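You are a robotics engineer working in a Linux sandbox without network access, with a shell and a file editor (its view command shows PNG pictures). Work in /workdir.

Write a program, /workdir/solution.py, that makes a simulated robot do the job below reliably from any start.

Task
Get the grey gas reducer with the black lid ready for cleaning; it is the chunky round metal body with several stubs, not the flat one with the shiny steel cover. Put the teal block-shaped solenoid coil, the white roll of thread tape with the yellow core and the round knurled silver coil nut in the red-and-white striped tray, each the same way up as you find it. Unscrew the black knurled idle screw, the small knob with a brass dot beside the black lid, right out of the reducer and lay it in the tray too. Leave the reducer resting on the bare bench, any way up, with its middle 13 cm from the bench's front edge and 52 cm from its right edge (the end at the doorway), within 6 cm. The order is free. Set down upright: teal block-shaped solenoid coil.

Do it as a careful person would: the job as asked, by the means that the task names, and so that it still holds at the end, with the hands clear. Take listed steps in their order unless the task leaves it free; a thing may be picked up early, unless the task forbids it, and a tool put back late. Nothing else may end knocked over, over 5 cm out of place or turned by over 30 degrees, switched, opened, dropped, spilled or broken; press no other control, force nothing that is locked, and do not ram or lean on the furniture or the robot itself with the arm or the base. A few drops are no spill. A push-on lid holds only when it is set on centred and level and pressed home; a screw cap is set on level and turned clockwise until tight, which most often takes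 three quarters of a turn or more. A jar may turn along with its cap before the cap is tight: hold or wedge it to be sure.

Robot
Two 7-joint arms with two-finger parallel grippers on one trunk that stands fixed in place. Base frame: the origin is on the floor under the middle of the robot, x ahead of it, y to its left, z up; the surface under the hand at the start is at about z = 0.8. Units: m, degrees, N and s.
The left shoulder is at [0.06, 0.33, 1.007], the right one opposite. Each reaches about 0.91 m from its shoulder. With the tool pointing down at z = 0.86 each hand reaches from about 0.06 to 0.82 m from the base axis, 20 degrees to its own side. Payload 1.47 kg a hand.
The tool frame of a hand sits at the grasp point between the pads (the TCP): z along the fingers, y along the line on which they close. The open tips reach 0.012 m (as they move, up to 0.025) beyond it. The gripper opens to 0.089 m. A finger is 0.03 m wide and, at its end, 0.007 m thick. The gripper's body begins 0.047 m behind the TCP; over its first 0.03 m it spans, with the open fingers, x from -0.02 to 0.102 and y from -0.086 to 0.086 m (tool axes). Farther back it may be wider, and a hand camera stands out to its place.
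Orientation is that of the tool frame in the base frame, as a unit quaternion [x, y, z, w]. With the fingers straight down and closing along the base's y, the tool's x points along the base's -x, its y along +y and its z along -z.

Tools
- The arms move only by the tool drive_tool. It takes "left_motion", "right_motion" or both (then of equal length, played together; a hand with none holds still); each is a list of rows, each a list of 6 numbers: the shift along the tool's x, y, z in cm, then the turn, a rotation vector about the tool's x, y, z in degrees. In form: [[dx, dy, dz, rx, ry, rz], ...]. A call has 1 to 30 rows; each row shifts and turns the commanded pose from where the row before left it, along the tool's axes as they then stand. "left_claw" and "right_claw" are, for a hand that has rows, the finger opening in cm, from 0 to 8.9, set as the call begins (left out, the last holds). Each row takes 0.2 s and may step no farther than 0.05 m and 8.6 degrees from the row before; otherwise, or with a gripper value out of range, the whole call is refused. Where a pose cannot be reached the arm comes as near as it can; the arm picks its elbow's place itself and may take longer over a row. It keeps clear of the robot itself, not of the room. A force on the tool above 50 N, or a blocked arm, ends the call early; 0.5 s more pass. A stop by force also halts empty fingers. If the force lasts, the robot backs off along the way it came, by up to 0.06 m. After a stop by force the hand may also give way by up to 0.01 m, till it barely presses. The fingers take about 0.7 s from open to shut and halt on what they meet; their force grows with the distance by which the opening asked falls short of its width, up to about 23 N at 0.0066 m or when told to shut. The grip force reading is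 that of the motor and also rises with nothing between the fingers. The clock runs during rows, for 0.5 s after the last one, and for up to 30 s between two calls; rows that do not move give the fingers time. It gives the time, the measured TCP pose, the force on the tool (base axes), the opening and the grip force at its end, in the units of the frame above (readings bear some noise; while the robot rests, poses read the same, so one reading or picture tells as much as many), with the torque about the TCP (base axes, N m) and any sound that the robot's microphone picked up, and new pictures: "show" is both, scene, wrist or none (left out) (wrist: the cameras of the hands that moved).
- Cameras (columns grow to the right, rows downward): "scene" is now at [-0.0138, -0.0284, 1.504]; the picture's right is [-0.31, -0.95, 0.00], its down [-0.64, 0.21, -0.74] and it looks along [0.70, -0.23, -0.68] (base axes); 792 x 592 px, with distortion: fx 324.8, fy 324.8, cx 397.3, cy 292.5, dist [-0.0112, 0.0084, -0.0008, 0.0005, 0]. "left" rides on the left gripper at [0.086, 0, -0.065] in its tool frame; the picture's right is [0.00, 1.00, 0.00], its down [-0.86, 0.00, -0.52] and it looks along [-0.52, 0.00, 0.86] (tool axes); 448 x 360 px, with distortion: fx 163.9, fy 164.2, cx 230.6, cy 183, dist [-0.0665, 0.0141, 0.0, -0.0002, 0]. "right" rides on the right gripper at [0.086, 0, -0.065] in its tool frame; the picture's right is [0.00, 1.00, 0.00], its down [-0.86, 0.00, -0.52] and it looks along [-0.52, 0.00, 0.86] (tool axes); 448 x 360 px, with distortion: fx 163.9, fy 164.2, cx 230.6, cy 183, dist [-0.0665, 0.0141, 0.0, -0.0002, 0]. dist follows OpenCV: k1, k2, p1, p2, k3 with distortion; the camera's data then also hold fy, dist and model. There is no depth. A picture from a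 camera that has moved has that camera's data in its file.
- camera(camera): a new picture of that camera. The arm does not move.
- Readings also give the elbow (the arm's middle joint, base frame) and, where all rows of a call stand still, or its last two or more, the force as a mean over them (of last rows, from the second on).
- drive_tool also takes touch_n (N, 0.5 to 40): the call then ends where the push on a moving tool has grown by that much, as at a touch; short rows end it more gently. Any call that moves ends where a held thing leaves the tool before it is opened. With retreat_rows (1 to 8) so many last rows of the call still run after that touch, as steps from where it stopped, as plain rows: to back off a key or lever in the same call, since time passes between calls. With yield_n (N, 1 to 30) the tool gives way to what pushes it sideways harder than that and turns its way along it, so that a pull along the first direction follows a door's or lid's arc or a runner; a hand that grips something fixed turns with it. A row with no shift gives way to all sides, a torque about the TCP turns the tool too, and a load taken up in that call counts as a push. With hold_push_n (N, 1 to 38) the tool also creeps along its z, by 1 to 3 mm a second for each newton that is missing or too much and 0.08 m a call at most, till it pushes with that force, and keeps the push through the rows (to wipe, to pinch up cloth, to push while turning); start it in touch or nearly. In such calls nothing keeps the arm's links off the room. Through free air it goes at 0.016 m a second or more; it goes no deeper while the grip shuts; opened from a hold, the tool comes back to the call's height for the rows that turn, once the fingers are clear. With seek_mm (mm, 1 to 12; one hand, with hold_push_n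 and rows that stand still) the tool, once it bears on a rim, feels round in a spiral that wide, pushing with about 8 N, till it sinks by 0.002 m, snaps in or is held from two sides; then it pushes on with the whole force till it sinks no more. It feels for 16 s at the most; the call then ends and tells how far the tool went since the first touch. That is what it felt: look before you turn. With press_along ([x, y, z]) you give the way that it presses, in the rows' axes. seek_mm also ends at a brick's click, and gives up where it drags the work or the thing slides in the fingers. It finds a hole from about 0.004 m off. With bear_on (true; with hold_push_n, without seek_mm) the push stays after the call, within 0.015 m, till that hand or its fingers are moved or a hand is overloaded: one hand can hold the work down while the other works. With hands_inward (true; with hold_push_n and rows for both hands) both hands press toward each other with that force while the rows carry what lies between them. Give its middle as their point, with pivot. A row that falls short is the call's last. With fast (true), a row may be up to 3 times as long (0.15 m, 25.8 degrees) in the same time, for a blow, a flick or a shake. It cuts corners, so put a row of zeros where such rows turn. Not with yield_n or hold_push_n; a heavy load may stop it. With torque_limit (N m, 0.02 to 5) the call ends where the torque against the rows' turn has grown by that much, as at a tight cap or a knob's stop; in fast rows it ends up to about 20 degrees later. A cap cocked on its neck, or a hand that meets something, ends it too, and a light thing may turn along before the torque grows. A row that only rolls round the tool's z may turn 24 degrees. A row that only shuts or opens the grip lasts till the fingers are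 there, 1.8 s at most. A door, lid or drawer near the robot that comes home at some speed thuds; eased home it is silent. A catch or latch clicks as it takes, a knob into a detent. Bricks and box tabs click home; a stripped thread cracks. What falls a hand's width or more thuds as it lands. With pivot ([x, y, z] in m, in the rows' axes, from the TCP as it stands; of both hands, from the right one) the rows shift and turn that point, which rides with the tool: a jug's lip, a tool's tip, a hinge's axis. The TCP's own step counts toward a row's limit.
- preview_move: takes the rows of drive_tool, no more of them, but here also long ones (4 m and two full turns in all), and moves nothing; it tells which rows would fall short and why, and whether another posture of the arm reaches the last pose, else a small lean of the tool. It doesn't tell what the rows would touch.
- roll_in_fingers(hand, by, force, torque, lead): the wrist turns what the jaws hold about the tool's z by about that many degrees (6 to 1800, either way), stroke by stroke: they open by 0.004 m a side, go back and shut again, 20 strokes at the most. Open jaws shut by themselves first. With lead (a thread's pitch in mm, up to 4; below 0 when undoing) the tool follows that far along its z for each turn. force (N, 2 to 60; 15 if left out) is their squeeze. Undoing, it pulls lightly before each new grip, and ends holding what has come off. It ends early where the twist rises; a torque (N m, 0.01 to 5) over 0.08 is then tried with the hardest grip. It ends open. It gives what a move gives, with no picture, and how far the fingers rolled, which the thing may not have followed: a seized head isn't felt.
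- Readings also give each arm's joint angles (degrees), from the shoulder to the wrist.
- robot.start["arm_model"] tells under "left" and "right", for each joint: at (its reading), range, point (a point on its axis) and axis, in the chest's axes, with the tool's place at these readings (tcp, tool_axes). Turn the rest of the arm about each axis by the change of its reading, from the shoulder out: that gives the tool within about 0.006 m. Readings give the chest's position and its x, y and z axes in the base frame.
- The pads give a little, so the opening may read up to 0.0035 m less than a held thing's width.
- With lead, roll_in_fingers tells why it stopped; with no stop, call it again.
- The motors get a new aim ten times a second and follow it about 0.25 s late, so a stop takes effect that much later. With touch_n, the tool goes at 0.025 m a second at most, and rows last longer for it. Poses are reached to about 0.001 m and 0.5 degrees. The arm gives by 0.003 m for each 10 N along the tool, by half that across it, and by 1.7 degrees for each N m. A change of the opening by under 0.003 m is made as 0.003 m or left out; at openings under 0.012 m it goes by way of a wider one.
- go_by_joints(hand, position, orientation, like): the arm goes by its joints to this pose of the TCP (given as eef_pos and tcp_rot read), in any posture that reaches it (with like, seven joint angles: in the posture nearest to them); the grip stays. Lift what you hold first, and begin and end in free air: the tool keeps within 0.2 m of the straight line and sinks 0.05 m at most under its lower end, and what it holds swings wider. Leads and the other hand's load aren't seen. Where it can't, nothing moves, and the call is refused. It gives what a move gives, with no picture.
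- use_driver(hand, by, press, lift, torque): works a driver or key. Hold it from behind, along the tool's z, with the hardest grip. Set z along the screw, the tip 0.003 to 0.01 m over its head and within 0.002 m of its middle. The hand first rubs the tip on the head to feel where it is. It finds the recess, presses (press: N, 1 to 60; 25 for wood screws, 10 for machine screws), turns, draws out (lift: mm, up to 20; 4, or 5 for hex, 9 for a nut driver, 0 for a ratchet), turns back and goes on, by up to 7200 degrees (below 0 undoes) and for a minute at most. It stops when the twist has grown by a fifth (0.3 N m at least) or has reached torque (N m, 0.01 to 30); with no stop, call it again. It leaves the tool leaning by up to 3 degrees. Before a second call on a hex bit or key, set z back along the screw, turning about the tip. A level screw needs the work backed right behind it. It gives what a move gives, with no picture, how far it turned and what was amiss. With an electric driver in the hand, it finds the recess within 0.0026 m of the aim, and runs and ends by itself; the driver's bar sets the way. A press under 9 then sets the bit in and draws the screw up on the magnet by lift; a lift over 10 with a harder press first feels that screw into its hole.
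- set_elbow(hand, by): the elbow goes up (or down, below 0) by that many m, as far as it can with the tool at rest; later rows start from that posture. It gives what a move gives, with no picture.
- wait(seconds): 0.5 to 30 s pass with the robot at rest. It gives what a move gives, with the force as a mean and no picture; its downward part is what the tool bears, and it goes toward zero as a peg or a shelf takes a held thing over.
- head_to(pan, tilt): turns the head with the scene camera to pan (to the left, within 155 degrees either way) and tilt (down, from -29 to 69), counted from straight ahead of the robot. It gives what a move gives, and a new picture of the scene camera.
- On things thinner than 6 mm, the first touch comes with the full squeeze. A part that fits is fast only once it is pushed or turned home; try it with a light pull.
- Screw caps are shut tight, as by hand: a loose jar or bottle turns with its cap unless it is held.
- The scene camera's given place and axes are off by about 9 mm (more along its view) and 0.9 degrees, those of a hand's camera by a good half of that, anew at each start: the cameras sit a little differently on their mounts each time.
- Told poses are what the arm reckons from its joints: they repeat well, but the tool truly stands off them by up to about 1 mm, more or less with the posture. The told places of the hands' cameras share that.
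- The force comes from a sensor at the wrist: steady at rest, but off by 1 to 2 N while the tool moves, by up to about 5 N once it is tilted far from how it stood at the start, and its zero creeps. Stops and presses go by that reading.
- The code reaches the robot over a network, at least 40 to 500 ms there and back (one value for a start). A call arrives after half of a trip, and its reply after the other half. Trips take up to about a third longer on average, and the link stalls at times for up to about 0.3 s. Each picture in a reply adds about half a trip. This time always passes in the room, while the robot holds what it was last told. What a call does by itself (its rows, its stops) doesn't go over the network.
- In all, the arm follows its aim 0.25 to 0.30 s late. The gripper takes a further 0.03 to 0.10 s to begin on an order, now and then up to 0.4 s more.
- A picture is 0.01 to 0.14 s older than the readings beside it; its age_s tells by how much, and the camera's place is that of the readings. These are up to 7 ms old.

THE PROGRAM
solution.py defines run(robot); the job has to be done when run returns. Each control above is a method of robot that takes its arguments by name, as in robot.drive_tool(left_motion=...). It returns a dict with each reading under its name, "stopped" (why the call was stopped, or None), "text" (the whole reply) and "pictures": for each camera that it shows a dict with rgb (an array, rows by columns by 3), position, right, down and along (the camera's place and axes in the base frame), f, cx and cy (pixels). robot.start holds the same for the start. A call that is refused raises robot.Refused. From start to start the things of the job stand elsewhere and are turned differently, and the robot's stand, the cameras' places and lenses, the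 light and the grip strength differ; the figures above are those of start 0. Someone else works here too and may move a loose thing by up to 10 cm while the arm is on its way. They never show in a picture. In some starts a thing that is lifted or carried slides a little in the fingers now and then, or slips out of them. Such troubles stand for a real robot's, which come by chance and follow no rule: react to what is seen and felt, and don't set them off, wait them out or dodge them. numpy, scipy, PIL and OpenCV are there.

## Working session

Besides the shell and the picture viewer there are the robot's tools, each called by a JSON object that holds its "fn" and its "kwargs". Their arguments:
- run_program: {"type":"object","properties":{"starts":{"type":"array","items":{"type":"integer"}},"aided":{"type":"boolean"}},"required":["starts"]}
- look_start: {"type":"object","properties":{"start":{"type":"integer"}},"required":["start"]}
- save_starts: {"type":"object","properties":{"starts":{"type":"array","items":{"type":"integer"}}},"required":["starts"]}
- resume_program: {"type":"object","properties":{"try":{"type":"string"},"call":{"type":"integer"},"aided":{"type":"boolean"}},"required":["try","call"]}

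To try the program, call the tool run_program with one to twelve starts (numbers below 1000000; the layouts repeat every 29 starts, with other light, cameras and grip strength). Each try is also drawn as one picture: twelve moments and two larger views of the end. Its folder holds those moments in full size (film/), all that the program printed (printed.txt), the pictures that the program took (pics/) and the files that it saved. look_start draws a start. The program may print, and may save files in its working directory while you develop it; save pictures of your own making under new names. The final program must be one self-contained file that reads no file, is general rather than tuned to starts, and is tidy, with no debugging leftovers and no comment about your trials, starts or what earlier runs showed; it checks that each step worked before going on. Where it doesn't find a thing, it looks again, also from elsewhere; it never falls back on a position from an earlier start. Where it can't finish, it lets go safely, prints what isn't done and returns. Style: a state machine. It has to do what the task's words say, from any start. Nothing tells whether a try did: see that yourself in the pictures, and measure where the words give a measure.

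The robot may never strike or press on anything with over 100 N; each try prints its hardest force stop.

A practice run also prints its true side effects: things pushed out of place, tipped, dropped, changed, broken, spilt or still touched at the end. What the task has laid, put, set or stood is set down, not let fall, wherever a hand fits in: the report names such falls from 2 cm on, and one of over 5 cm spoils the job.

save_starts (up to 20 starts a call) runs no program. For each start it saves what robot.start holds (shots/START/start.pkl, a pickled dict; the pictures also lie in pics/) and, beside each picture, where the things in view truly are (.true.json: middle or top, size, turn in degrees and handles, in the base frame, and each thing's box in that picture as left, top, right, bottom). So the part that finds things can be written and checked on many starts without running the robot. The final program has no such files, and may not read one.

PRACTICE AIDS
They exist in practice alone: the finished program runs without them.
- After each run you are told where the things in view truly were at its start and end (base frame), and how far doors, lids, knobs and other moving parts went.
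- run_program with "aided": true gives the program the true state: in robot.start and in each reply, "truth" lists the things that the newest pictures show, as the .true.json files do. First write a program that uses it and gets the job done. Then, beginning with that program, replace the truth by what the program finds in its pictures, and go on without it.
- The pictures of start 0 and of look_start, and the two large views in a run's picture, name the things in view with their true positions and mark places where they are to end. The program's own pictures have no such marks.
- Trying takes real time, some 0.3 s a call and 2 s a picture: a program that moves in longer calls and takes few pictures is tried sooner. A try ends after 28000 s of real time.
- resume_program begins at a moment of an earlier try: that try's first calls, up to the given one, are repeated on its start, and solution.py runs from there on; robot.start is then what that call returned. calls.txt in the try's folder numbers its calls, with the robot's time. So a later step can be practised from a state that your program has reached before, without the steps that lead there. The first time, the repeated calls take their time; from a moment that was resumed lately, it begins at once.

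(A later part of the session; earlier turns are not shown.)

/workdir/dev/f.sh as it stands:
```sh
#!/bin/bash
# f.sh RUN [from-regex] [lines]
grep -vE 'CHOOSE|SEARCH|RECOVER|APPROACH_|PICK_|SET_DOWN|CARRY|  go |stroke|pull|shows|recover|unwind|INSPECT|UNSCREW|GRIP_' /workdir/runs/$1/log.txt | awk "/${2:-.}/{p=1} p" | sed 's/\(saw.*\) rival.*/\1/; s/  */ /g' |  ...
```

{"fn": "run_program", "kwargs": {"starts": [200,201,202,203,204,205,206,207,208,209,210,211], "aided": true}}

```text
start 200: the program ran to its end; ended at 731 s after 374 calls; force stops 0; side effects: none; picture: runs/048_start200/film.png
truly, at the start (base frame, m): teal solenoid coil middle [0.645, -0.002, 0.825], turned -125.0 degrees; striped card tray top [0.46, -0.07, 0.802], turned -90.0 degrees; thread tape spool middle [0.626, 0.142, 0.813], turned 171.0 degrees; knurled coil nut middle [0.705, -0.06, 0.811], turned -90.0 degrees; black-lidded gas reducer middle [0.783, 0.082, 0.857], turned 168.0 degrees; bench front strip top [0.46, 0.28, 0.8], turned -90.0 degrees; striped card tray middle [0.46, -0.07, 0.81], turned -90.0 degrees; black knurled idle screw middle [0.707, 0.069, 0.912], turned 168.0 degrees; hex key middle [0.625, -0.131, 0.807], turned -88.0 degrees
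truly, at the end (base frame, m): teal solenoid coil middle [0.463, -0.118, 0.824], turned -180.0 degrees; striped card tray top [0.46, -0.07, 0.802], turned -90.0 degrees; thread tape spool middle [0.463, -0.069, 0.812], turned -27.0 degrees; knurled coil nut middle [0.449, -0.016, 0.81], turned -90.0 degrees; black-lidded gas reducer middle [0.463, 0.17, 0.852], turned -177.0 degrees; bench front strip top [0.46, 0.28, 0.8], turned -90.0 degrees; cotton waste wad middle [0.672, 0.758, 0.82]
truly, parts that move: pliers jaw turns from 0 (shut) to 32 (open) degrees: 0 at the start, 0 to 0 on the way, 0 at the end
Not done: the idle screw does not lie in the tray.

start 201: the program ran to its end; ended at 705 s after 333 calls; force stops 0; side effects: none; picture: runs/048_start201/film.png
truly, at the start (base frame, m): teal solenoid coil middle [0.595, -0.052, 0.825], turned -125.0 degrees; striped card tray top [0.41, -0.12, 0.802], turned -90.0 degrees; thread tape spool middle [0.569, 0.125, 0.813], turned 106.0 degrees; knurled coil nut middle [0.655, -0.11, 0.811], turned -90.0 degrees; black-lidded gas reducer middle [0.733, 0.032, 0.857], turned 168.0 degrees; bench front strip top [0.41, 0.23, 0.8], turned -90.0 degrees; striped card tray middle [0.41, -0.12, 0.81], turned -90.0 degrees; black knurled idle screw middle [0.657, 0.019, 0.912], turned 168.0 degrees; hex key middle [0.575, -0.181, 0.807], turned -88.0 degrees
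truly, at the end (base frame, m): teal solenoid coil middle [0.413, -0.169, 0.824], turned 180.0 degrees; striped card tray top [0.41, -0.12, 0.802], turned -90.0 degrees; thread tape spool middle [0.412, -0.118, 0.812], turned 104.0 degrees; knurled coil nut middle [0.399, -0.065, 0.81], turned -91.0 degrees; black-lidded gas reducer middle [0.408, 0.12, 0.852], turned -177.0 degrees; bench front strip top [0.41, 0.23, 0.8], turned -90.0 degrees; cotton waste wad middle [0.622, 0.708, 0.82]
truly, parts that move: pliers jaw turns from 0 (shut) to 32 (open) degrees: 0 at the start, 0 to 0 on the way, 0 at the end

start 202: the program ran to its end; ended at 636 s after 332 calls; force stops 0; side effects: none; picture: runs/048_start202/film.png
truly, at the start (base frame, m): teal solenoid coil middle [0.595, -0.052, 0.825], turned -125.0 degrees; striped card tray top [0.41, -0.12, 0.802], turned -90.0 degrees; thread tape spool middle [0.582, 0.117, 0.813], turned -180.0 degrees; knurled coil nut middle [0.655, -0.11, 0.811], turned -90.0 degrees; black-lidded gas reducer middle [0.733, 0.032, 0.857], turned 168.0 degrees; bench front strip top [0.41, 0.23, 0.8], turned -90.0 degrees; striped card tray middle [0.41, -0.12, 0.81], turned -90.0 degrees; hex key middle [0.575, -0.181, 0.807], turned -88.0 degrees; black knurled idle screw middle [0.657, 0.019, 0.912], turned 168.0 degrees; green screwdriver middle [0.612, -0.266, 0.817], turned -107.0 degrees
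truly, at the end (base frame, m): teal solenoid coil middle [0.412, -0.165, 0.824], turned -180.0 degrees; striped card tray top [0.41, -0.12, 0.802], turned -90.0 degrees; thread tape spool middle [0.413, -0.118, 0.812], turned -165.0 degrees; knurled coil nut middle [0.398, -0.063, 0.81], turned -89.0 degrees; black-lidded gas reducer middle [0.413, 0.121, 0.852], turned -177.0 degrees; bench front strip top [0.41, 0.23, 0.8], turned -90.0 degrees; cotton waste wad middle [0.622, 0.708, 0.82]
truly, parts that move: pliers jaw turns from 0 (shut) to 32 (open) degrees: 0 at the start, 0 to 0 on the way, 0 at the end

start 203: the program ran to its end; ended at 663 s after 349 calls; force stops 0; side effects: none; picture: runs/048_start203/film.png
truly, at the start (base frame, m): teal solenoid coil middle [0.595, -0.002, 0.825], turned -125.0 degrees; striped card tray top [0.41, -0.07, 0.802], turned -90.0 degrees; thread tape spool middle [0.575, 0.105, 0.813], turned -152.0 degrees; knurled coil nut middle [0.655, -0.06, 0.811], turned -90.0 degrees; black-lidded gas reducer middle [0.733, 0.082, 0.857], turned 168.0 degrees; bench front strip top [0.41, 0.28, 0.8], turned -90.0 degrees; striped card tray middle [0.41, -0.07, 0.81], turned -90.0 degrees; black knurled idle screw middle [0.657, 0.069, 0.912], turned 168.0 degrees; hex key middle [0.575, -0.131, 0.807], turned -88.0 degrees; green screwdriver middle [0.612, -0.216, 0.817], turned -107.0 degrees
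truly, at the end (base frame, m): teal solenoid coil middle [0.411, -0.12, 0.824], turned -90.0 degrees; striped card tray top [0.41, -0.07, 0.802], turned -90.0 degrees; thread tape spool middle [0.412, -0.069, 0.812], turned -153.0 degrees; knurled coil nut middle [0.398, -0.011, 0.81], turned -90.0 degrees; black-lidded gas reducer middle [0.422, 0.169, 0.852], turned 172.0 degrees; bench front strip top [0.41, 0.28, 0.8], turned -90.0 degrees; cotton waste wad middle [0.622, 0.758, 0.82]; floral cloth middle [0.718, 0.428, 0.804], its own corners [[0.534, 0.634, 0.801], [0.549, 0.22, 0.801], [0.893, 0.22, 0.801], [0.877, 0.644, 0.801]], 84% lying open
truly, parts that move: pliers jaw turns from 0 (shut) to 32 (open) degrees: 0 at the start, 0 to 0 on the way, 0 at the end

start 204: the program ran to its end; ended at 878 s after 409 calls; force stops 0; side effects: none; picture: runs/048_start204/film.png
truly, at the start (base frame, m): teal solenoid coil middle [0.645, -0.002, 0.825], turned -125.0 degrees; striped card tray top [0.46, -0.07, 0.802], turned -90.0 degrees; thread tape spool middle [0.62, 0.134, 0.813], turned -114.0 degrees; knurled coil nut middle [0.705, -0.06, 0.811], turned -90.0 degrees; black-lidded gas reducer middle [0.783, 0.082, 0.857], turned 168.0 degrees; bench front strip top [0.46, 0.28, 0.8], turned -90.0 degrees; striped card tray middle [0.46, -0.07, 0.81], turned -90.0 degrees; hex key middle [0.625, -0.131, 0.807], turned -88.0 degrees
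truly, at the end (base frame, m): teal solenoid coil middle [0.463, -0.119, 0.824], turned -180.0 degrees; striped card tray top [0.46, -0.07, 0.802], turned -90.0 degrees; thread tape spool middle [0.462, -0.073, 0.812], turned 8.0 degrees; knurled coil nut middle [0.449, -0.013, 0.81], turned -104.0 degrees; black-lidded gas reducer middle [0.462, 0.17, 0.852], turned -177.0 degrees; bench front strip top [0.46, 0.28, 0.8], turned -90.0 degrees; cotton waste wad middle [0.672, 0.758, 0.82]
truly, parts that move: pliers jaw turns from 0 (shut) to 32 (open) degrees: 0 at the start, 0 to 0 on the way, 0 at the end

start 205: the program ran to its end; ended at 650 s after 331 calls; force stops 0; side effects: none; picture: runs/048_start205/film.png
truly, at the start (base frame, m): teal solenoid coil middle [0.595, -0.052, 0.825], turned -125.0 degrees; striped card tray top [0.41, -0.12, 0.802], turned -90.0 degrees; thread tape spool middle [0.572, 0.027, 0.813], turned 75.0 degrees; knurled coil nut middle [0.655, -0.11, 0.811], turned -90.0 degrees; black-lidded gas reducer middle [0.733, 0.032, 0.857], turned 168.0 degrees; bench front strip top [0.41, 0.23, 0.8], turned -90.0 degrees; striped card tray middle [0.41, -0.12, 0.81], turned -90.0 degrees; black knurled idle screw middle [0.657, 0.019, 0.912], turned 168.0 degrees; hex key middle [0.575, -0.181, 0.807], turned -88.0 degrees; green screwdriver middle [0.612, -0.266, 0.817], turned -107.0 degrees
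truly, at the end (base frame, m): teal solenoid coil middle [0.412, -0.165, 0.824], turned 180.0 degrees; striped card tray top [0.41, -0.12, 0.802], turned -90.0 degrees; thread tape spool middle [0.411, -0.123, 0.812], turned 90.0 degrees; knurled coil nut middle [0.398, -0.064, 0.81], turned -103.0 degrees; black-lidded gas reducer middle [0.411, 0.121, 0.852], turned -177.0 degrees; bench front strip top [0.41, 0.23, 0.8], turned -90.0 degrees; cotton waste wad middle [0.622, 0.708, 0.82]
truly, parts that move: pliers jaw turns from 0 (shut) to 32 (open) degrees: 0 at the start, 0 to 0 on the way, 0 at the end

start 206: the program ran to its end; ended at 755 s after 388 calls; force stops 0; side effects: none; picture: runs/048_start206/film.png
truly, at the start (base frame, m): teal solenoid coil middle [0.645, -0.052, 0.825], turned -125.0 degrees; striped card tray top [0.46, -0.12, 0.802], turned -90.0 degrees; thread tape spool middle [0.627, 0.063, 0.813], turned 78.0 degrees; knurled coil nut middle [0.705, -0.11, 0.811], turned -90.0 degrees; black-lidded gas reducer middle [0.783, 0.032, 0.857], turned 168.0 degrees; bench front strip top [0.46, 0.23, 0.8], turned -90.0 degrees; striped card tray middle [0.46, -0.12, 0.81], turned -90.0 degrees; black knurled idle screw middle [0.707, 0.019, 0.912], turned 168.0 degrees
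truly, at the end (base frame, m): teal solenoid coil middle [0.461, -0.165, 0.824], turned 180.0 degrees; striped card tray top [0.46, -0.12, 0.802], turned -90.0 degrees; thread tape spool middle [0.461, -0.119, 0.812], turned 78.0 degrees; knurled coil nut middle [0.447, -0.063, 0.81], turned -89.0 degrees; black-lidded gas reducer middle [0.458, 0.12, 0.852], turned -177.0 degrees; bench front strip top [0.46, 0.23, 0.8], turned -90.0 degrees; cotton waste wad middle [0.672, 0.708, 0.82]
truly, parts that move: pliers jaw turns from 0 (shut) to 32 (open) degrees: 0 at the start, 0 to 0 on the way, 0 at the end

start 207: the program ran to its end; ended at 727 s after 373 calls; force stops 0; side effects: none; picture: runs/048_start207/film.png
truly, at the start (base frame, m): teal solenoid coil middle [0.595, -0.052, 0.825], turned -125.0 degrees; striped card tray top [0.41, -0.12, 0.802], turned -90.0 degrees; thread tape spool middle [0.567, 0.086, 0.813], turned 172.0 degrees; knurled coil nut middle [0.655, -0.11, 0.811], turned -90.0 degrees; black-lidded gas reducer middle [0.733, 0.032, 0.857], turned 168.0 degrees; bench front strip top [0.41, 0.23, 0.8], turned -90.0 degrees; striped card tray middle [0.41, -0.12, 0.81], turned -90.0 degrees; black knurled idle screw middle [0.657, 0.019, 0.912], turned 168.0 degrees; hex key middle [0.575, -0.181, 0.807], turned -88.0 degrees
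truly, at the end (base frame, m): teal solenoid coil middle [0.412, -0.169, 0.824], turned 180.0 degrees; striped card tray top [0.41, -0.12, 0.802], turned -90.0 degrees; thread tape spool middle [0.411, -0.118, 0.812], turned -174.0 degrees; knurled coil nut middle [0.398, -0.061, 0.81], turned -91.0 degrees; black-lidded gas reducer middle [0.408, 0.121, 0.852], turned -176.0 degrees; bench front strip top [0.41, 0.23, 0.8], turned -90.0 degrees; cotton waste wad middle [0.622, 0.708, 0.82]
truly, parts that move: pliers jaw turns from 0 (shut) to 32 (open) degrees: 0 at the start, 0 to 0 on the way, 0 at the end

start 208: the program ran to its end; ended at 611 s after 332 calls; force stops 0; side effects: none; picture: runs/048_start208/film.png
truly, at the start (base frame, m): teal solenoid coil middle [0.595, -0.102, 0.825], turned -125.0 degrees; striped card tray top [0.41, -0.17, 0.802], turned -90.0 degrees; thread tape spool middle [0.571, 0.049, 0.813], turned -84.0 degrees; knurled coil nut middle [0.655, -0.16, 0.811], turned -90.0 degrees; black-lidded gas reducer middle [0.733, -0.018, 0.857], turned 168.0 degrees; bench front strip top [0.41, 0.18, 0.8], turned -90.0 degrees; striped card tray middle [0.41, -0.17, 0.81], turned -90.0 degrees; black knurled idle screw middle [0.657, -0.031, 0.912], turned 168.0 degrees; hex key middle [0.575, -0.231, 0.807], turned -88.0 degrees; green screwdriver middle [0.612, -0.316, 0.817], turned -107.0 degrees
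truly, at the end (base frame, m): teal solenoid coil middle [0.413, -0.22, 0.824], turned 180.0 degrees; striped card tray top [0.41, -0.17, 0.802], turned -90.0 degrees; thread tape spool middle [0.412, -0.169, 0.812], turned -56.0 degrees; knurled coil nut middle [0.398, -0.113, 0.81], turned -91.0 degrees; black-lidded gas reducer middle [0.408, 0.07, 0.852], turned -177.0 degrees; bench front strip top [0.41, 0.18, 0.8], turned -90.0 degrees; cotton waste wad middle [0.622, 0.658, 0.82]
truly, parts that move: pliers jaw turns from 0 (shut) to 32 (open) degrees: 0 at the start, 0 to 0 on the way, 0 at the end

start 209: the program ran to its end; ended at 597 s after 328 calls; force stops 0; side effects: none; picture: runs/048_start209/film.png
truly, at the start (base frame, m): teal solenoid coil middle [0.545, -0.102, 0.825], turned -125.0 degrees; striped card tray top [0.36, -0.17, 0.802], turned -90.0 degrees; thread tape spool middle [0.524, 0.076, 0.813], turned 95.0 degrees; knurled coil nut middle [0.605, -0.16, 0.811], turned -90.0 degrees; black-lidded gas reducer middle [0.683, -0.018, 0.857], turned 168.0 degrees; bench front strip top [0.36, 0.18, 0.8], turned -90.0 degrees; striped card tray middle [0.36, -0.17, 0.81], turned -90.0 degrees; hex key middle [0.525, -0.231, 0.807], turned -88.0 degrees; black knurled idle screw middle [0.607, -0.031, 0.912], turned 168.0 degrees; green screwdriver middle [0.562, -0.316, 0.817], turned -107.0 degrees; 19 mm spanner middle [0.655, -0.288, 0.809], turned -87.0 degrees
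truly, at the end (base frame, m): teal solenoid coil middle [0.364, -0.218, 0.824], turned 180.0 degrees; striped card tray top [0.36, -0.17, 0.802], turned -90.0 degrees; thread tape spool middle [0.362, -0.173, 0.812], turned 94.0 degrees; knurled coil nut middle [0.35, -0.112, 0.81], turned -105.0 degrees; black-lidded gas reducer middle [0.362, 0.071, 0.852], turned -177.0 degrees; bench front strip top [0.36, 0.18, 0.8], turned -90.0 degrees; cotton waste wad middle [0.572, 0.658, 0.82]; probe rod middle [0.734, 0.675, 0.806], slid to -0.0 (shut -0.085, open 0.0); blue jar lid middle [0.705, -0.412, 0.813], turned -90.0 degrees
truly, parts that move: probe rod slides from -85 (shut) to 0 (open) mm: -0 at the start, -0 to -0 on the way, -0 at the end; pliers jaw turns from 0 (shut) to 32 (open) degrees: 0 at the start, 0 to 0 on the way, 0 at the end

start 210: the program ran to its end; ended at 633 s after 324 calls; force stops 0; side effects: none; picture: runs/048_start210/film.png
truly, at the start (base frame, m): teal solenoid coil middle [0.595, -0.052, 0.825], turned -125.0 degrees; striped card tray top [0.41, -0.12, 0.802], turned -90.0 degrees; thread tape spool middle [0.57, 0.122, 0.813], turned -63.0 degrees; knurled coil nut middle [0.655, -0.11, 0.811], turned -90.0 degrees; black-lidded gas reducer middle [0.733, 0.032, 0.857], turned 168.0 degrees; bench front strip top [0.41, 0.23, 0.8], turned -90.0 degrees; striped card tray middle [0.41, -0.12, 0.81], turned -90.0 degrees; black knurled idle screw middle [0.657, 0.019, 0.912], turned 168.0 degrees; hex key middle [0.575, -0.181, 0.807], turned -88.0 degrees; green screwdriver middle [0.612, -0.266, 0.817], turned -107.0 degrees
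truly, at the end (base frame, m): teal solenoid coil middle [0.412, -0.17, 0.824], turned -180.0 degrees; striped card tray top [0.41, -0.12, 0.802], turned -90.0 degrees; thread tape spool middle [0.409, -0.126, 0.812], turned -64.0 degrees; knurled coil nut middle [0.399, -0.063, 0.81], turned -104.0 degrees; black-lidded gas reducer middle [0.409, 0.121, 0.852], turned -177.0 degrees; bench front strip top [0.41, 0.23, 0.8], turned -90.0 degrees; cotton waste wad middle [0.622, 0.708, 0.82]
truly, parts that move: pliers jaw turns from 0 (shut) to 32 (open) degrees: 0 at the start, 0 to 0 on the way, 0 at the end

start 211: the program ran to its end; ended at 622 s after 331 calls; force stops 0; side effects: none; picture: runs/048_start211/film.png
truly, at the start (base frame, m): teal solenoid coil middle [0.595, -0.052, 0.825], turned -125.0 degrees; striped card tray top [0.41, -0.12, 0.802], turned -90.0 degrees; thread tape spool middle [0.57, 0.055, 0.813], turned -15.0 degrees; knurled coil nut middle [0.655, -0.11, 0.811], turned -90.0 degrees; black-lidded gas reducer middle [0.733, 0.032, 0.857], turned 168.0 degrees; bench front strip top [0.41, 0.23, 0.8], turned -90.0 degrees; striped card tray middle [0.41, -0.12, 0.81], turned -90.0 degrees; black knurled idle screw middle [0.657, 0.019, 0.912], turned 168.0 degrees; hex key middle [0.575, -0.181, 0.807], turned -88.0 degrees; green screwdriver middle [0.612, -0.266, 0.817], turned -107.0 degrees
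truly, at the end (base frame, m): teal solenoid coil middle [0.412, -0.165, 0.824], turned -179.0 degrees; striped card tray top [0.41, -0.12, 0.802], turned -90.0 degrees; thread tape spool middle [0.412, -0.123, 0.812], turned -17.0 degrees; knurled coil nut middle [0.398, -0.063, 0.81], turned -104.0 degrees; black-lidded gas reducer middle [0.413, 0.119, 0.852], turned -177.0 degrees; bench front strip top [0.41, 0.23, 0.8], turned -90.0 degrees; cotton waste wad middle [0.622, 0.708, 0.82]
truly, parts that move: pliers jaw turns from 0 (shut) to 32 (open) degrees: 0 at the start, 0 to 0 on the way, 0 at the end
```

```bash
cd /workdir; ls runs | tail -15; bash dev/f.sh 048_start200 | tail -120
```

```text
047_start3
047_start5
047_start8
048_start200
048_start201
048_start202
048_start203
048_start204
048_start205
048_start206
048_start207
048_start208
048_start209
048_start210
048_start211
 0.0 SURVEY 
 18.6 calib 502 1016 [-4.28 3.32 2.71 0.37 0.16 -0.32]
 18.6 saw tray 8 views 0.68/505 err [ 2.7 -0.2 -0.7] yaw 0.0 tilt 0/0
 18.6 saw reducer 8 views 0.66/278 err [ 1.4 2.1 -0.8] yaw 0.8 tilt 61/61
 18.6 saw tape 8 views 0.82/351 err [ 1.2 1.8 -1.7] yaw 0.0 tilt 5/0
 18.6 saw coil 8 views 0.67/390 err [ 1.6 -1.2 -0.6] yaw -2.8 tilt 6/0 
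 18.6 saw nut 8 views 0.65/283 err [ 1.9 -0. -2.6] yaw 0.0 tilt 0/0
 18.6 corner [ 0.332 -0.349 0.8 ] 0.0 0.63 0.62
 18.6 plan right [0.632 0.146 0.83 ] heading 30 lean 15 w 0.055 open 0.075 
 51.6 saw tape 1 views 0.77/52 err [ 0.1 0.4 -1.7] yaw 0.0 tilt 0/0 
 53.7 ~ tape [0.626, 0.142, 0.813] 171.0 0 -> [0.671, 0.102, 0.813] 170.0 0
 53.7 missed tape 1 views rival 0.01/0 at [0.623 0.138 0.811] truth [0.671, 0.102, 0.813]
 69.9 saw tape 4 views 0.78/187 err [ 0.2 0.3 -0.6] yaw 0.0 tilt 1/0
 69.9 plan right [0.667 0.102 0.832] heading 2 lean 45 w 0.055 open 0.075 
 78.9 saw tape 1 views 0.76/52 err [ 0.1 0.8 -0.6] yaw 0.0 tilt 0/0 
 80.2 saw tape 1 views 0.79/59 err [ 0.3 0.5 -0.6] yaw 0.0 tilt 0/0 
 85.3 width 0.0555 [-2.51 0.92 0.31]
 85.3 carry foot 0.835 heading 165 slot [ 2. 0. 10.]
 92.6 ~ tape [0.671, 0.103, 0.814] 170.0 0 -> [0.577, 0.018, 0.859] -123.0 36
 99.2 ~ tape [0.577, 0.018, 0.859] -123.0 36 -> [0.468, -0.067, 0.845] -29.0 2
 100.1 ~ tape [0.468, -0.067, 0.845] -29.0 2 -> [0.464, -0.068, 0.844] -27.0 0
 103.4 ~ tape [0.464, -0.069, 0.844] -27.0 0 -> [0.463, -0.069, 0.812] -27.0 0
 103.4 down True [-0.3 -0.2 1. ] [ 2.4 -0.9 0. ] 0.0555
 106.7 saw tape 1 views 0.65/49 err [-0.3 -0.2 -2. ] yaw 0.0 tilt 0/0 
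 106.7 plan right [ 0.65 -0.005 0.852] heading -38 lean 30 w 0.036 open 0.056 
 117.7 saw coil 1 views 0.60/52 err [ 0.9 0.8 -0.6] yaw 0.5 tilt 0/0 
 118.8 saw coil 1 views 0.59/53 err [ 1.1 0.5 -0.6] yaw -0.4 tilt 0/0 
 125.1 width 0.036 [-1.13 -0.39 0.28]
 125.1 carry foot 0.839 heading -90 slot [-54. 0. 21.]
 131.4 ~ coil [0.645, -0.002, 0.825] -126.0 0 -> [0.462, -0.118, 0.86] 179.0 0
 134.8 ~ coil [0.461, -0.118, 0.86] 179.0 0 -> [0.463, -0.118, 0.824] 180.0 0
 134.8 down True [0.5 0.2 1.7] [ 1.3 0.2 -0.6] 0.036
 138.2 saw coil 1 views 0.56/53 err [ 0.1 0.5 -2. ] yaw 0.3 tilt 0/0 
 138.2 plan right [ 0.707 -0.06 0.829] heading -75 lean 0 w 0.021 open 0.041 
 143.1 saw nut 1 views 0.68/40 err [-0.1 0.7 -2.6] yaw 0.0 tilt 0/0 
 144.5 saw nut 1 views 0.69/41 err [ 0.4 1. -2.6] yaw 0.0 tilt 0/0 
 149.3 ~ nut [0.705, -0.06, 0.811] -90.0 0 -> [0.706, -0.063, 0.812] -75.0 2
 149.3 width 0.0192 [-0.3 -0.48 1.77]
 149.3 carry foot 0.832 heading -90 slot [58. 14. 8.]
 155.1 ~ nut [0.706, -0.063, 0.812] -75.0 2 -> [0.448, -0.017, 0.84] -90.0 2
 158.2 ~ nut [0.448, -0.017, 0.84] -90.0 2 -> [0.449, -0.016, 0.811] -90.0 2
 158.2 down True [ 0.5 0. -0.7] [ 0.2 -0.3 0.1] 0.0192
 161.5 saw nut 1 views 0.65/33 err [ 1.1 0.3 -2. ] yaw 0.0 tilt 0/0 
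 176.0 saw reducer 3 views 0.67/125 err [-2.4 1.1 0.4] yaw 0.6 tilt 60/61 
 526.5 ~ screw [0.702, 0.054, 0.922] -163.0 61 -> [0.697, 0.032, 0.935] -163.0 61
 526.5 carry foot 0.838 heading -90 slot [ 54. -20. 11.]
 533.3 ~ screw [0.697, 0.032, 0.935] -163.0 61 -> [0.624, 0.014, 0.882] 127.0 30
 539.9 ~ screw [0.624, 0.014, 0.882] 127.0 30 -> [0.513, -0.007, 0.828] 32.0 56
 540.5 ~ screw [0.513, -0.007, 0.828] 32.0 56 -> [0.488, 0.007, 0.82] 123.0 180
 540.5 SETBACK stopped in row 1 (right hand): the held thing left the tool; the commanded pose is now the measured one
 558.2 saw screw 4 views 0.45/80 BAD err [ 6.6 -176.7 -5.8] yaw 0.0 tilt 0/180
 558.2 plan right [ 0.493 -0.185 0.831] heading 90 lean 0 w 0.034 open 0.054 bench loose
 565.5 saw screw 1 views 0.33/18 BAD err [ 8.5 -171.9 -5.8] yaw 0.0 tilt 0/180
 566.8 saw screw 1 views 0.36/19 BAD err [ 9.2 -170.3 -5.8] yaw 0.0 tilt 0/180 
 568.1 POSTPONE screw
 581.1 saw reducer 3 views 0.68/128 err [-1.2 0.1 -0.2] yaw 0.0 tilt 61/61 
 583.4 saw reducer 1 views 0.54/36 err [-0.6 0.6 -0.2] yaw -1.2 tilt 61/61 
 583.4 saw reducer 4 views 0.66/163 err [-1. 0.8 0.4] yaw -0.1 tilt 61/61 
 590.4 short 0.6 0.5 [-1.7 0.5 1.7] [ -3.4 77.2 59.2 51.9 1.1 37. -164.9]
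 592.1 width 0.0752 [-1.52 0.55 1.7 ]
```

```bash
cd /workdir; wc -l src/*.py; cat src/50_job.py
```

```text
  136 src/00_head.py
  103 src/05_things.py
  273 src/10_arm.py
  102 src/20_view.py
  112 src/30_match.py
  155 src/35_looks.py
  192 src/40_plan.py
  484 src/50_job.py
 1557 total


# ---------------------------------------------------------------- the job

class State(Enum):
    SURVEY = auto()
    CHOOSE = auto()
    SEARCH = auto()
    APPROACH_PART = auto()
    PICK_PART = auto()
    APPROACH_SCREW = auto()
    UNSCREW = auto()
    GRIP_REDUCER = auto()
    CARRY = auto()
    SET_DOWN = auto()
    RECOVER = auto()
    INSPECT = auto()
    FINISH = auto()
    DONE = auto()


TASKS = {"tape": "the thread tape is not in the tray, the right way up",
         "coil": "the solenoid coil does not stand upright in the tray",
         "nut": "the coil nut is not in the tray, the right way up",
         "screw": "the idle screw does not lie in the tray",
         "reducer": "the reducer does not rest at its place on the bare bench"}
MOST_TRIES, MOST_SETBACKS, MOST_STROKES = 8, 25, 90
# The right camera's round over the bench, mirrored for the left: what it looks at, from where, the hand's heading.
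SURVEY = [((0.42, -0.15), (0.34, -0.16, 1.20), 170), ((0.58, -0.02), (0.42, -0.08, 1.12), 150),
          ((0.60, 0.00), (0.50, 0.08, 1.12), 100), ((0.55, -0.02), (0.58, 0.06, 1.13), 50),
          ((0.52, -0.05), (0.66, -0.04, 1.14), 0), ((0.56, -0.02), (0.62, -0.17, 1.12), -45),
          ((0.58, -0.02), (0.52, -0.21, 1.10), -85), ((0.62, 0.0), (0.60, -0.08, 1.15), 10)]
WORK_AREA = np.array([0.25, -0.45]), np.array([0.92, 0.42])


class Job:
    def __init__(self, robot):
        self.link = Link(robot)
        self.right, self.left = Arm(self.link, "right"), Arm(self.link, "left")
        self.arm = self.right
        self.corner = None  # of the bench
        self.known = {}  # where each thing was last known to be
        self.doubtful = set()  # the things that may no longer be there
        self.snags = []  # where the fingers met something unknown
        self.task = self.grasp = self.hold = self.release = None
        self.strokes, self.screw_is_out, self.inspected = 0, False, False
        self.tries, self.postponed, self.searches, self.counts = Counter(), Counter(), Counter(), Counter()

    def run(self):
        state = State.SURVEY
        while state is not State.DONE:
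            log(state.name, self.task or '')  #DEV
            try:
                state = getattr(self, state.name.lower())()
            except Setback as setback:
                log('SETBACK', setback)  #DEV
                self.counts["setbacks"] += 1
                over = state is State.FINISH or self.counts["setbacks"] > MOST_SETBACKS + 3
                state = State.DONE if over else State.RECOVER
        for task in self.pending():
            print(f"Not done: {TASKS[task]}.")

    # what is known

    @property
    def goal(self):
        return compose(self.corner, Pose(GOAL_FROM_CORNER, np.eye(3)))

    def sure(self):
        return {name: pose for name, pose in self.known.items() if name not in self.doubtful}

    def obstacles(self, without=None, reserved=()):
        surroundings = [] if self.corner is None else [placed(SURROUNDINGS, self.corner)]
        return Obstacles({name: pose for name, pose in self.known.items() if name != without},
                         [*surroundings, *self.snags, *reserved])

    def is_done(self, name):
        sure = self.sure()
        if name not in sure or "tray" not in sure or self.corner is None:
            return False
        pose = sure[name]
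        if name == "reducer":
            return np.linalg.norm((pose.p - self.goal.p)[:2]) < 0.045 and foot_of(name, pose) < BENCH_Z + 0.008
        return is_upright(pose) and in_tray(pose, sure["tray"]) and foot_of(name, pose) < BENCH_Z + 0.011

    def pending(self):
        return [task for task in TASKS if not self.is_done(task)]

    def note(self, name, pose):
        """Records a sighting, or that the thing was not seen; returns whether it was."""
        if pose is None:
            self.doubtful.add(name)
            return False
        if name == "tray" and name in self.known and gap(pose, self.known[name])[0] > 0.006:
            for part in [part for part in PARTS if part in self.known and in_tray(self.known[part], self.known[name])]:
                self.known[part] = compose(pose, relative(self.known[part], self.known[name]))
        self.known[name] = pose
        self.doubtful.discard(name)
        self.searches[name] = 0
        return True

    def see(self, name, *views, strictness=1.0):
        return self.note(name, track(name, self.known[name], views, self.sure(), strictness))

    # looking

    def use(self, arm):
        if arm is not self.arm:
            self.arm.park(self.obstacles())
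            self.arm = arm
        return arm

    def travel(self, goal, opening=None):
        self.arm.travel(goal, self.obstacles(), opening, self.hold.load if self.hold else None)

    def look(self):
        return self.arm.look(self.hold.load if self.hold else None)

    def overview(self):
        """Pictures of the whole work area, each time from slightly other places; the first calibrate the camera."""
        arm, views = self.arm, []
        mirror = np.array([1, -arm.side, 1])
        offset = 0.03 * level(100 * self.counts["overviews", arm]) if self.counts["overviews", arm] else 0.0
        self.counts["overviews", arm] += 1
        if arm.pose.p[2] < 1.05:
            self.travel(arm.ready, WIDE_OPEN)
        for target, eye, heading in SURVEY:
            pose = looking_at(mirror * (*target, MAT_Z), mirror * eye + offset, -arm.side * heading)
            if arm.posture(pose) is not None:
                arm.jump(pose)
                views.append(self.look())
        if arm.camera_error is None:
            arm.camera_error = mounting_error(views)
            for view in views:
                view.correct(arm.camera_error)
        return views

    def look_round(self, point, attempt=0):
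        """Pictures of a place on the bench from several sides."""
        bearing = azimuth_of(point - self.arm.shoulder)
        sides = bearing - self.arm.side * (np.array([-120, -40, 40, 120]) + (0, 25, -15)[attempt % 3])
        return self.look_from(np.append(point[:2], MAT_Z + 0.01), [(side, 0.13, 0.16, side) for side in sides])

    def look_at_reducer(self, attempt=0):
        """Pictures of the reducer from the side of its stubs."""
        reducer = self.known["reducer"]
        yaw, wider = azimuth_of(reducer.R[:, 0]), 1 + 0.15 * attempt
        return self.look_from(reducer.p, [(yaw + side, wider * reach, wider * height, yaw + heading)
                                          for side, reach, height, heading
                                          in ((10, 0.17, 0.20, -25), (85, 0.12, 0.24, -5), (55, 0.17, 0.17, -5))])

    def look_from(self, point, viewpoints):
        """Pictures from those viewpoints (side, distance, height, heading) that the hand can get to, or near to."""
        arm, views, obstacles = self.arm, [], self.obstacles()
        shape = np.vstack([hand_shape(WIDE_OPEN)] + ([as_spheres(self.hold.load)] if self.hold else []))
        for side, distance, height, heading in viewpoints:
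            inward = unit((arm.shoulder - point) * [1, 1, 0])
            eyes = (point + distance * level(side) + (height + higher) * Z + nearer * inward
                    for nearer, higher in itertools.product((0.0, 0.05, 0.1, 0.16), (0.0, 0.04, 0.09)))
            poses = (looking_at(point, eye, heading, PAST_THE_LOAD if self.hold else CAMERA_AXIS) for eye in eyes)
            pose = next((pose for pose in poses if obstacles.clearance(shape, [pose]) > 0.03
                         and arm.posture(pose) is not None), None)
            try:
                if pose is not None:
                    self.travel(pose, WIDE_OPEN)
                    views.append(self.look())
            except NoWay:
                log('   no way to viewpoint', side)  #DEV
                continue
        if len(views) < 2:
            raise Setback("too few viewpoints could be reached")
        return views

    # the states

    def survey(self):
        """Finds the bench's corner and all things that are not surely known."""
        self.counts["surveys"] += 1
        if self.counts["surveys"] == 1:
            self.left.jump(self.left.rest)
        self.use(self.right)
        views = self.overview()
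        for name in LOOKS:
            if name not in self.sure() and (name != "screw" or self.screw_is_out):
                self.note(name, search(name, views, *WORK_AREA, self.sure()))
        if self.corner is None and "tray" in self.known:
            self.corner = find_corner(views, (0.15, -0.8), self.known["tray"].p[:2] - 0.07)
        return State.CHOOSE

    def choose(self):
        """Picks the next task, and first has whatever it needs looked for."""
        if self.counts["setbacks"] > MOST_SETBACKS:
            return State.FINISH
        if self.corner is None:
            return State.SURVEY if self.counts["surveys"] < 4 else State.FINISH
        if any(self.searches[name] < 2 + self.postponed[name] for name in self.doubtful):
            return State.SEARCH
        if self.hold:
            return State.CARRY
        if "tray" in self.doubtful:
            self.postponed["tray"] += 1
            return State.CHOOSE if self.postponed["tray"] < 4 else State.FINISH
        open_tasks = [task for task in self.pending() if self.tries[task] < MOST_TRIES]
        if "screw" in open_tasks and "reducer" in open_tasks and not self.screw_is_out:
            open_tasks.remove("reducer")  # at its new place the knob is hard to reach
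        if not open_tasks:
            return State.FINISH if self.inspected else State.INSPECT
        self.task = min(open_tasks, key=lambda task: self.postponed[task] + self.tries[task] // 4)
        self.tries[self.task] += 1
        self.inspected = False
        in_reducer = self.task == "screw" and not self.screw_is_out
        if ("reducer" if in_reducer else self.task) in self.doubtful:
            return self.postpone()
        if in_reducer:
            return State.APPROACH_SCREW
        return State.GRIP_REDUCER if self.task == "reducer" else State.APPROACH_PART

    def postpone(self):
        log('   POSTPONE', self.task)  #DEV
        self.postponed[self.task] += 1
        self.snags = []
        return State.CHOOSE

    def search(self):
        """Looks for a doubtful thing round its last place, and every third time over the whole bench."""
        name = min((name for name in LOOKS if name in self.doubtful), key=lambda name: self.searches[name]
                   - self.postponed[name])
        attempt = self.searches[name]
        self.searches[name] += 1
        if name not in self.known or attempt % 3 == 2:
            views, area = self.overview(), WORK_AREA
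        else:
            point = self.known[name].p
            if name == "reducer":
                self.use(self.arm if self.hold else self.right)
                views = self.look_at_reducer(1 + attempt % 3)
            else:
                views = self.look_round(point, attempt)
            area = point[:2] - 0.2, point[:2] + 0.2
        self.note(name, search(name, views, *area, self.sure()))
        return State.CHOOSE

    def targets(self, name, on_bench, lying=None):
        """Where a thing may be set down. In the tray, room is left for the tape, which needs the most."""
        if name == "reducer":
            return reducer_places(self.goal, self.obstacles(name))
        if on_bench:
            return spare_places(name, lying, self.corner, self.obstacles(name))
        tray = self.known["tray"]
        reserved = [] if name == "tape" or self.is_done("tape") else [placed(TAPE_SHAFT, tray)]
        return tray_places(name, tray, self.obstacles(name, reserved))

    def choose_grasp(self, name):
        """A grasp for taking a part to the tray, else for standing it up on the bench, else for merely moving it."""
        pose, obstacles = self.known[name], self.obstacles(name)
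        for on_bench, loose in ((False, False), (True, False), (True, True)):
            targets = self.targets(name, on_bench, pose.R if loose else None)
            grasp = plan_grasp(name, pose, loose, (self.right, self.left), targets, obstacles)
            if grasp:
                log('   plan', grasp.arm.name, grasp.pose.p.round(3), 'heading', round(heading_of(grasp.pose.R)), 'lean', round(180 - tilt_of(grasp.pose.R)), 'w %.3f open %.3f' % grasp[2:4], 'bench' * on_bench, 'loose' * loose)  #DEV
                return grasp
        return None

    def approach_part(self):
        self.grasp = self.choose_grasp(self.task)
        if self.grasp is None:
            return self.postpone()
        arm, tool, _, opening, _ = self.grasp
        if self.use(arm).camera_error is None:
            self.overview()
        self.travel(backed(tool, HOVER), opening)
        return State.PICK_PART if self.follow_part() else State.CHOOSE

    def follow_part(self):
        """Moves the grasp along with a fresh sighting of the part; returns whether it is still good."""
        before = self.known[self.task]
        if not self.see(self.task, self.look(), strictness=0.7):
            return False
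        after, tool = self.known[self.task], self.grasp.pose
        turn = 0 if self.task in ROUND_PARTS else rotation_vector(after.R @ before.R.T)[2]
        self.grasp = self.grasp._replace(pose=Pose(after.p + rz(turn) @ (tool.p - before.p), rz(turn) @ tool.R))
        return np.linalg.norm(after.p - before.p) < 0.01 and abs(turn) < 15

    def pick_part(self):
        arm, name, part = self.arm, self.task, PARTS[self.task]
        arm.go(backed(self.grasp.pose, min(part.height, WIDE_BAND) + 0.012), step=0.02)
        if not self.follow_part():
            arm.go(backed(self.grasp.pose, HOVER), step=0.02)
            return State.CHOOSE
        _, tool, width, opening, loose = self.grasp
        arm.go(backed(tool, min(part.height, WIDE_BAND) + 0.006), step=0.02)
        self.doubtful.add(name)
        if arm.feel(tool):
            log('   early', (gap(arm.pose, tool)[0] * 1000).round(1), arm.force)  #DEV
            if gap(arm.pose, tool)[0] > 0.35 * part.height:
                tips = np.outer((-1, 1), (opening / 2 + 0.004) * Y) + fingertip(opening) * Z
                self.snags.append(placed(tips, arm.pose))
                raise Setback(f"the fingers met something on their way down to the {name}")
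            arm.go(backed(arm.pose, 0.002))
        found = arm.grip(part.width - 0.010)
        log('   width', found, arm.force)  #DEV
        if not (part.width if loose else width) - 0.005 < found < width + 0.005:
            raise Setback(f"the fingers did not close on the {name}")
        return self.take(hold_of(name, self.known[name], arm.pose, found, loose))

    def take(self, hold):
        self.hold, self.snags = hold, []
        self.known.pop(hold.name, None)
        self.doubtful.discard(hold.name)
        return State.CARRY

    def let_go(self):
        """Opens the fingers and takes them away from the thing, which is to be looked at before it counts."""
        arm, hold = self.arm, self.hold
        self.hold = None
        self.known[hold.name] = compose(arm.pose, inverted(hold.tool))
        self.doubtful.add(hold.name)
        if hold.name == "reducer":
            arm.grip(WIDE_OPEN)
            sink = arm.pose.p[2] - MAT_Z - drum_grip(REDUCER_STANCE).p[2]
            if sink > 0.002:  # it has tipped in the grip and lies on the lower finger, which lets it down
                arm.feel(at_height(backed(arm.pose, sink), arm.pose.p[2] - sink), 16.0)
            log('   sunk', (1000 * (arm.pose.p[2] - BENCH_Z - drum_grip(REDUCER_STANCE).p[2])).round(1), arm.force)  #DEV
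            arm.go(backed(arm.pose, 0.10), step=0.015)
        else:
            arm.grip(hold.width + RELEASE_PLAY)
            arm.go(shifted(arm.pose, HOVER * Z), step=0.015)

    def approach_screw(self):
        arm = self.use(self.right)
        views = self.look_at_reducer()
        if not self.see("reducer", *views):
            return State.CHOOSE
        grip = knob_grip(self.known["reducer"])
        self.travel(backed(grip, 0.06), PARTS["screw"].width + KNOB_PLAY)
        arm.go(backed(grip, 0.03))
        raised = min(self.strokes * STROKE_LEAD, THREAD_LENGTH)
        knob = compose(self.known["reducer"], Pose(KNOB_TOP + (raised - KNOB_HALF) * Z, np.eye(3)))
        if self.tries["screw"] % 2 and not shows(KNOB, knob, self.look(), 0.003):  # every other try goes by touch
            self.doubtful.add("reducer")
            raise Setback("the knob is not where it should be")
        if arm.feel(grip) and gap(arm.pose, grip)[0] > 0.003:
            self.doubtful.add("reducer")
            raise Setback("the fingers met something on their way to the screw")
        return State.UNSCREW

    def unscrew(self):
        """Turns the knob a sixth of a turn at a time; near the end of its thread, tries whether it comes away."""
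        arm, width, rest = self.arm, PARTS["screw"].width, None
        grip = arm.pose  #DEV
        for stroke in range(MOST_STROKES):
            stopped = arm.rows([STILL] * 2 + [[0, 0, 0, 0, 0, -20]] * 3, width - 0.009)
            if stroke % 8 == 0: log('   stroke', stroke, arm.opening, ((arm.pose.p - grip.p) @ grip.R * 1000).round(1), gap(arm.pose, grip)[1].round(1), versus('reducer', self.known['reducer']), TRUTH.get('screw', {}).get('centre'))  #DEV
            if stopped or abs(arm.opening - width) > 0.004:
                if stroke == 0 and self.strokes > 0 and arm.opening < width:
                    self.screw_is_out = True
                    self.note("screw", standing("screw", np.eye(3), at_height(arm.pose, MAT_Z).p))
                    self.doubtful.add("screw")
                raise Setback("the fingers did not close on the knob")
            self.strokes += 1
            if rest is not None and self.strokes * STROKE_LEAD > THREAD_LENGTH - 0.0007 and self.comes_away(rest):
                self.screw_is_out = True
                self.take(drawn_screw(arm.opening))
                arm.go(backed(arm.pose, 0.025), step=0.005)
                return State.CARRY
            arm.grip(width + KNOB_PLAY)
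            rest = arm.force
            if arm.rows([[0, 0, 0, 0, 0, 20]] * 3):
                raise Setback("the fingers caught on the reducer")
        raise Setback("the screw does not come out")

    def comes_away(self, rest):
        """Pulls a little further each time; if something holds against it, eases the hand back."""
        arm, pulled = self.arm, 0.0
        for pull in (0.15, 0.15, 0.2, 0.4):
            arm.rows([[0, 0, -pull, 0, 0, 0]] + [STILL] * 4)
            pulled += pull
            log('   pull', self.strokes, pulled, ((arm.force - rest) @ arm.pose.R).round(1), arm.opening, TRUTH.get('reducer', {}).get('tilt'))  #DEV
            if (arm.force - rest) @ arm.pose.R[:, 2] > 1.5:
                arm.rows([[0, 0, pulled, 0, 0, 0]])
                return False
        return arm.opening > PARTS["screw"].width - 0.004

    def grip_reducer(self):
        arm = self.use(self.right)
        views = self.look_at_reducer()
        if not self.see("reducer", *views):
            return State.CHOOSE
        self.travel(backed(drum_grip(self.known["reducer"]), 0.10), WIDE_OPEN)
        views.append(self.look())
        if not (self.see("reducer", views[-1], strictness=0.85) and self.see("reducer", *views)):
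            return State.CHOOSE
        grip = drum_grip(self.known["reducer"])
        arm.go(backed(grip, 0.075), step=0.02)
        self.doubtful.add("reducer")
        arm.feel(grip, 4.0)
        log('   short', (gap(arm.pose, grip)[0] * 1000).round(1), gap(arm.pose, grip)[1].round(1), arm.force, arm.joints)  #DEV
        if gap(arm.pose, grip)[0] > 0.005:
            raise Setback("the fingers did not get round the reducer")
        width = arm.grip(DRUM_WIDTH - 0.025)
        log('   width', width, arm.force)  #DEV
        if abs(width - DRUM_WIDTH) > 0.007:
            raise Setback("the fingers did not close on the reducer")
        return self.take(hold_of("reducer", self.known["reducer"], arm.pose, width))

    def carry(self):
        """Takes the held thing low over the bench to above its place."""
        arm, hold, obstacles = self.arm, self.hold, self.obstacles()
        for_tray = hold.name in PARTS and hold.lying is None and "tray" not in self.doubtful
        for on_bench in (False, True) if for_tray else (True,):
            targets = self.targets(hold.name, on_bench, hold.lying)
            plan = plan_carry(arm, arm.pose, arm.joints, hold, targets, obstacles)
            if plan:
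                break
        else:
            raise NoWay(f"no way was found to carry the {hold.name}")
        self.release, way = plan
        log('   carry', 'bench' * on_bench, 'foot %.3f' % placed(hold.load, way[-1])[:, 2].min(), 'heading', round(heading_of(self.release.R)), 'slot', (relative(compose(self.release, inverted(hold.tool)), self.known['tray']).p * 1000).round())  #DEV
        dev_carry(self, way)  #DEV
        leg = 3 if hold.name == "reducer" else len(way)  # if the reducer slips, the fingers would drag it by a stub
        for first in range(0, len(way), leg):
            arm.arrive(way[first:first + leg])
            if arm.opening < hold.width - 0.006:
                raise Setback(f"the {hold.name} has slipped out")
        if on_bench or self.counts["tray missed"] > 5 or shows(TRAY, self.known["tray"], self.look(), 0.004):
            return State.SET_DOWN
        self.counts["tray missed"] += 1
        self.doubtful.add("tray")
        return State.CHOOSE

    def set_down(self):
        """Lowers the held thing until it touches, lets go and looks whether it rests there."""
        arm, name, above = self.arm, self.hold.name, self.arm.pose
        target = compose(self.release, inverted(self.hold.tool))
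        touched = arm.feel(shifted(self.release, -0.007 * Z), {"reducer": 9.0, "screw": 1.5}.get(name, 2.5))
        log('   down', touched, ((arm.pose.p - self.release.p) * 1000).round(1), arm.force, arm.opening)  #DEV
        early = touched and arm.pose.p[2] > self.release.p[2] + 0.014
        if early and name != "reducer" and not self.counts["blocked", name]:
            self.counts["blocked", name] += 1
            arm.go(above, step=0.01)
            self.doubtful |= {"tray"} | {part for part in PARTS if self.is_done(part)}
            return State.CHOOSE
        self.let_go()
        self.known[name] = target
        self.see(name, self.look())
        return State.CHOOSE

    def recover(self):
        """Gets the hand into free air after a setback. What it still holds is set down where it is."""
        arm, hold = self.arm, self.hold
        log('   recover', arm.pose.p, arm.opening, arm.force, self.link.reading['stopped'])  #DEV
        if hold:
            if arm.opening > hold.width - 0.006 and not self.link.has_dropped:
                arm.feel(shifted(arm.pose, (BENCH_Z - 0.005 - placed(hold.load, arm.pose)[:, 2].min()) * Z),
                         9.0 if hold.name == "reducer" else 2.5)
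            self.let_go()
        elif arm.pose.p[2] < 1.0:
            arm.grip(arm.opening + 0.012)
            arm.play(between(arm.pose, backed(arm.pose, 0.09), 0.02, 7.0))
        return State.CHOOSE

    def inspect(self):
        """Looks afresh at all that has been done."""
        self.inspected = True
        self.counts["inspections"] += 1
        if self.counts["inspections"] < 4:
            self.use(self.right)
            if self.is_done("reducer"):
                self.see("reducer", *self.look_at_reducer())
            views = self.look_round(self.known["tray"].p)
            for name in ["tray"] + [part for part in PARTS if self.is_done(part)]:
                self.see(name, *views)
        return State.CHOOSE

    def finish(self):
        if self.hold:
            self.recover()
        self.arm.park(self.obstacles())
        return State.DONE


def run(robot):
    robot = Spy(robot)  #DEV
    Job(robot).run()
```

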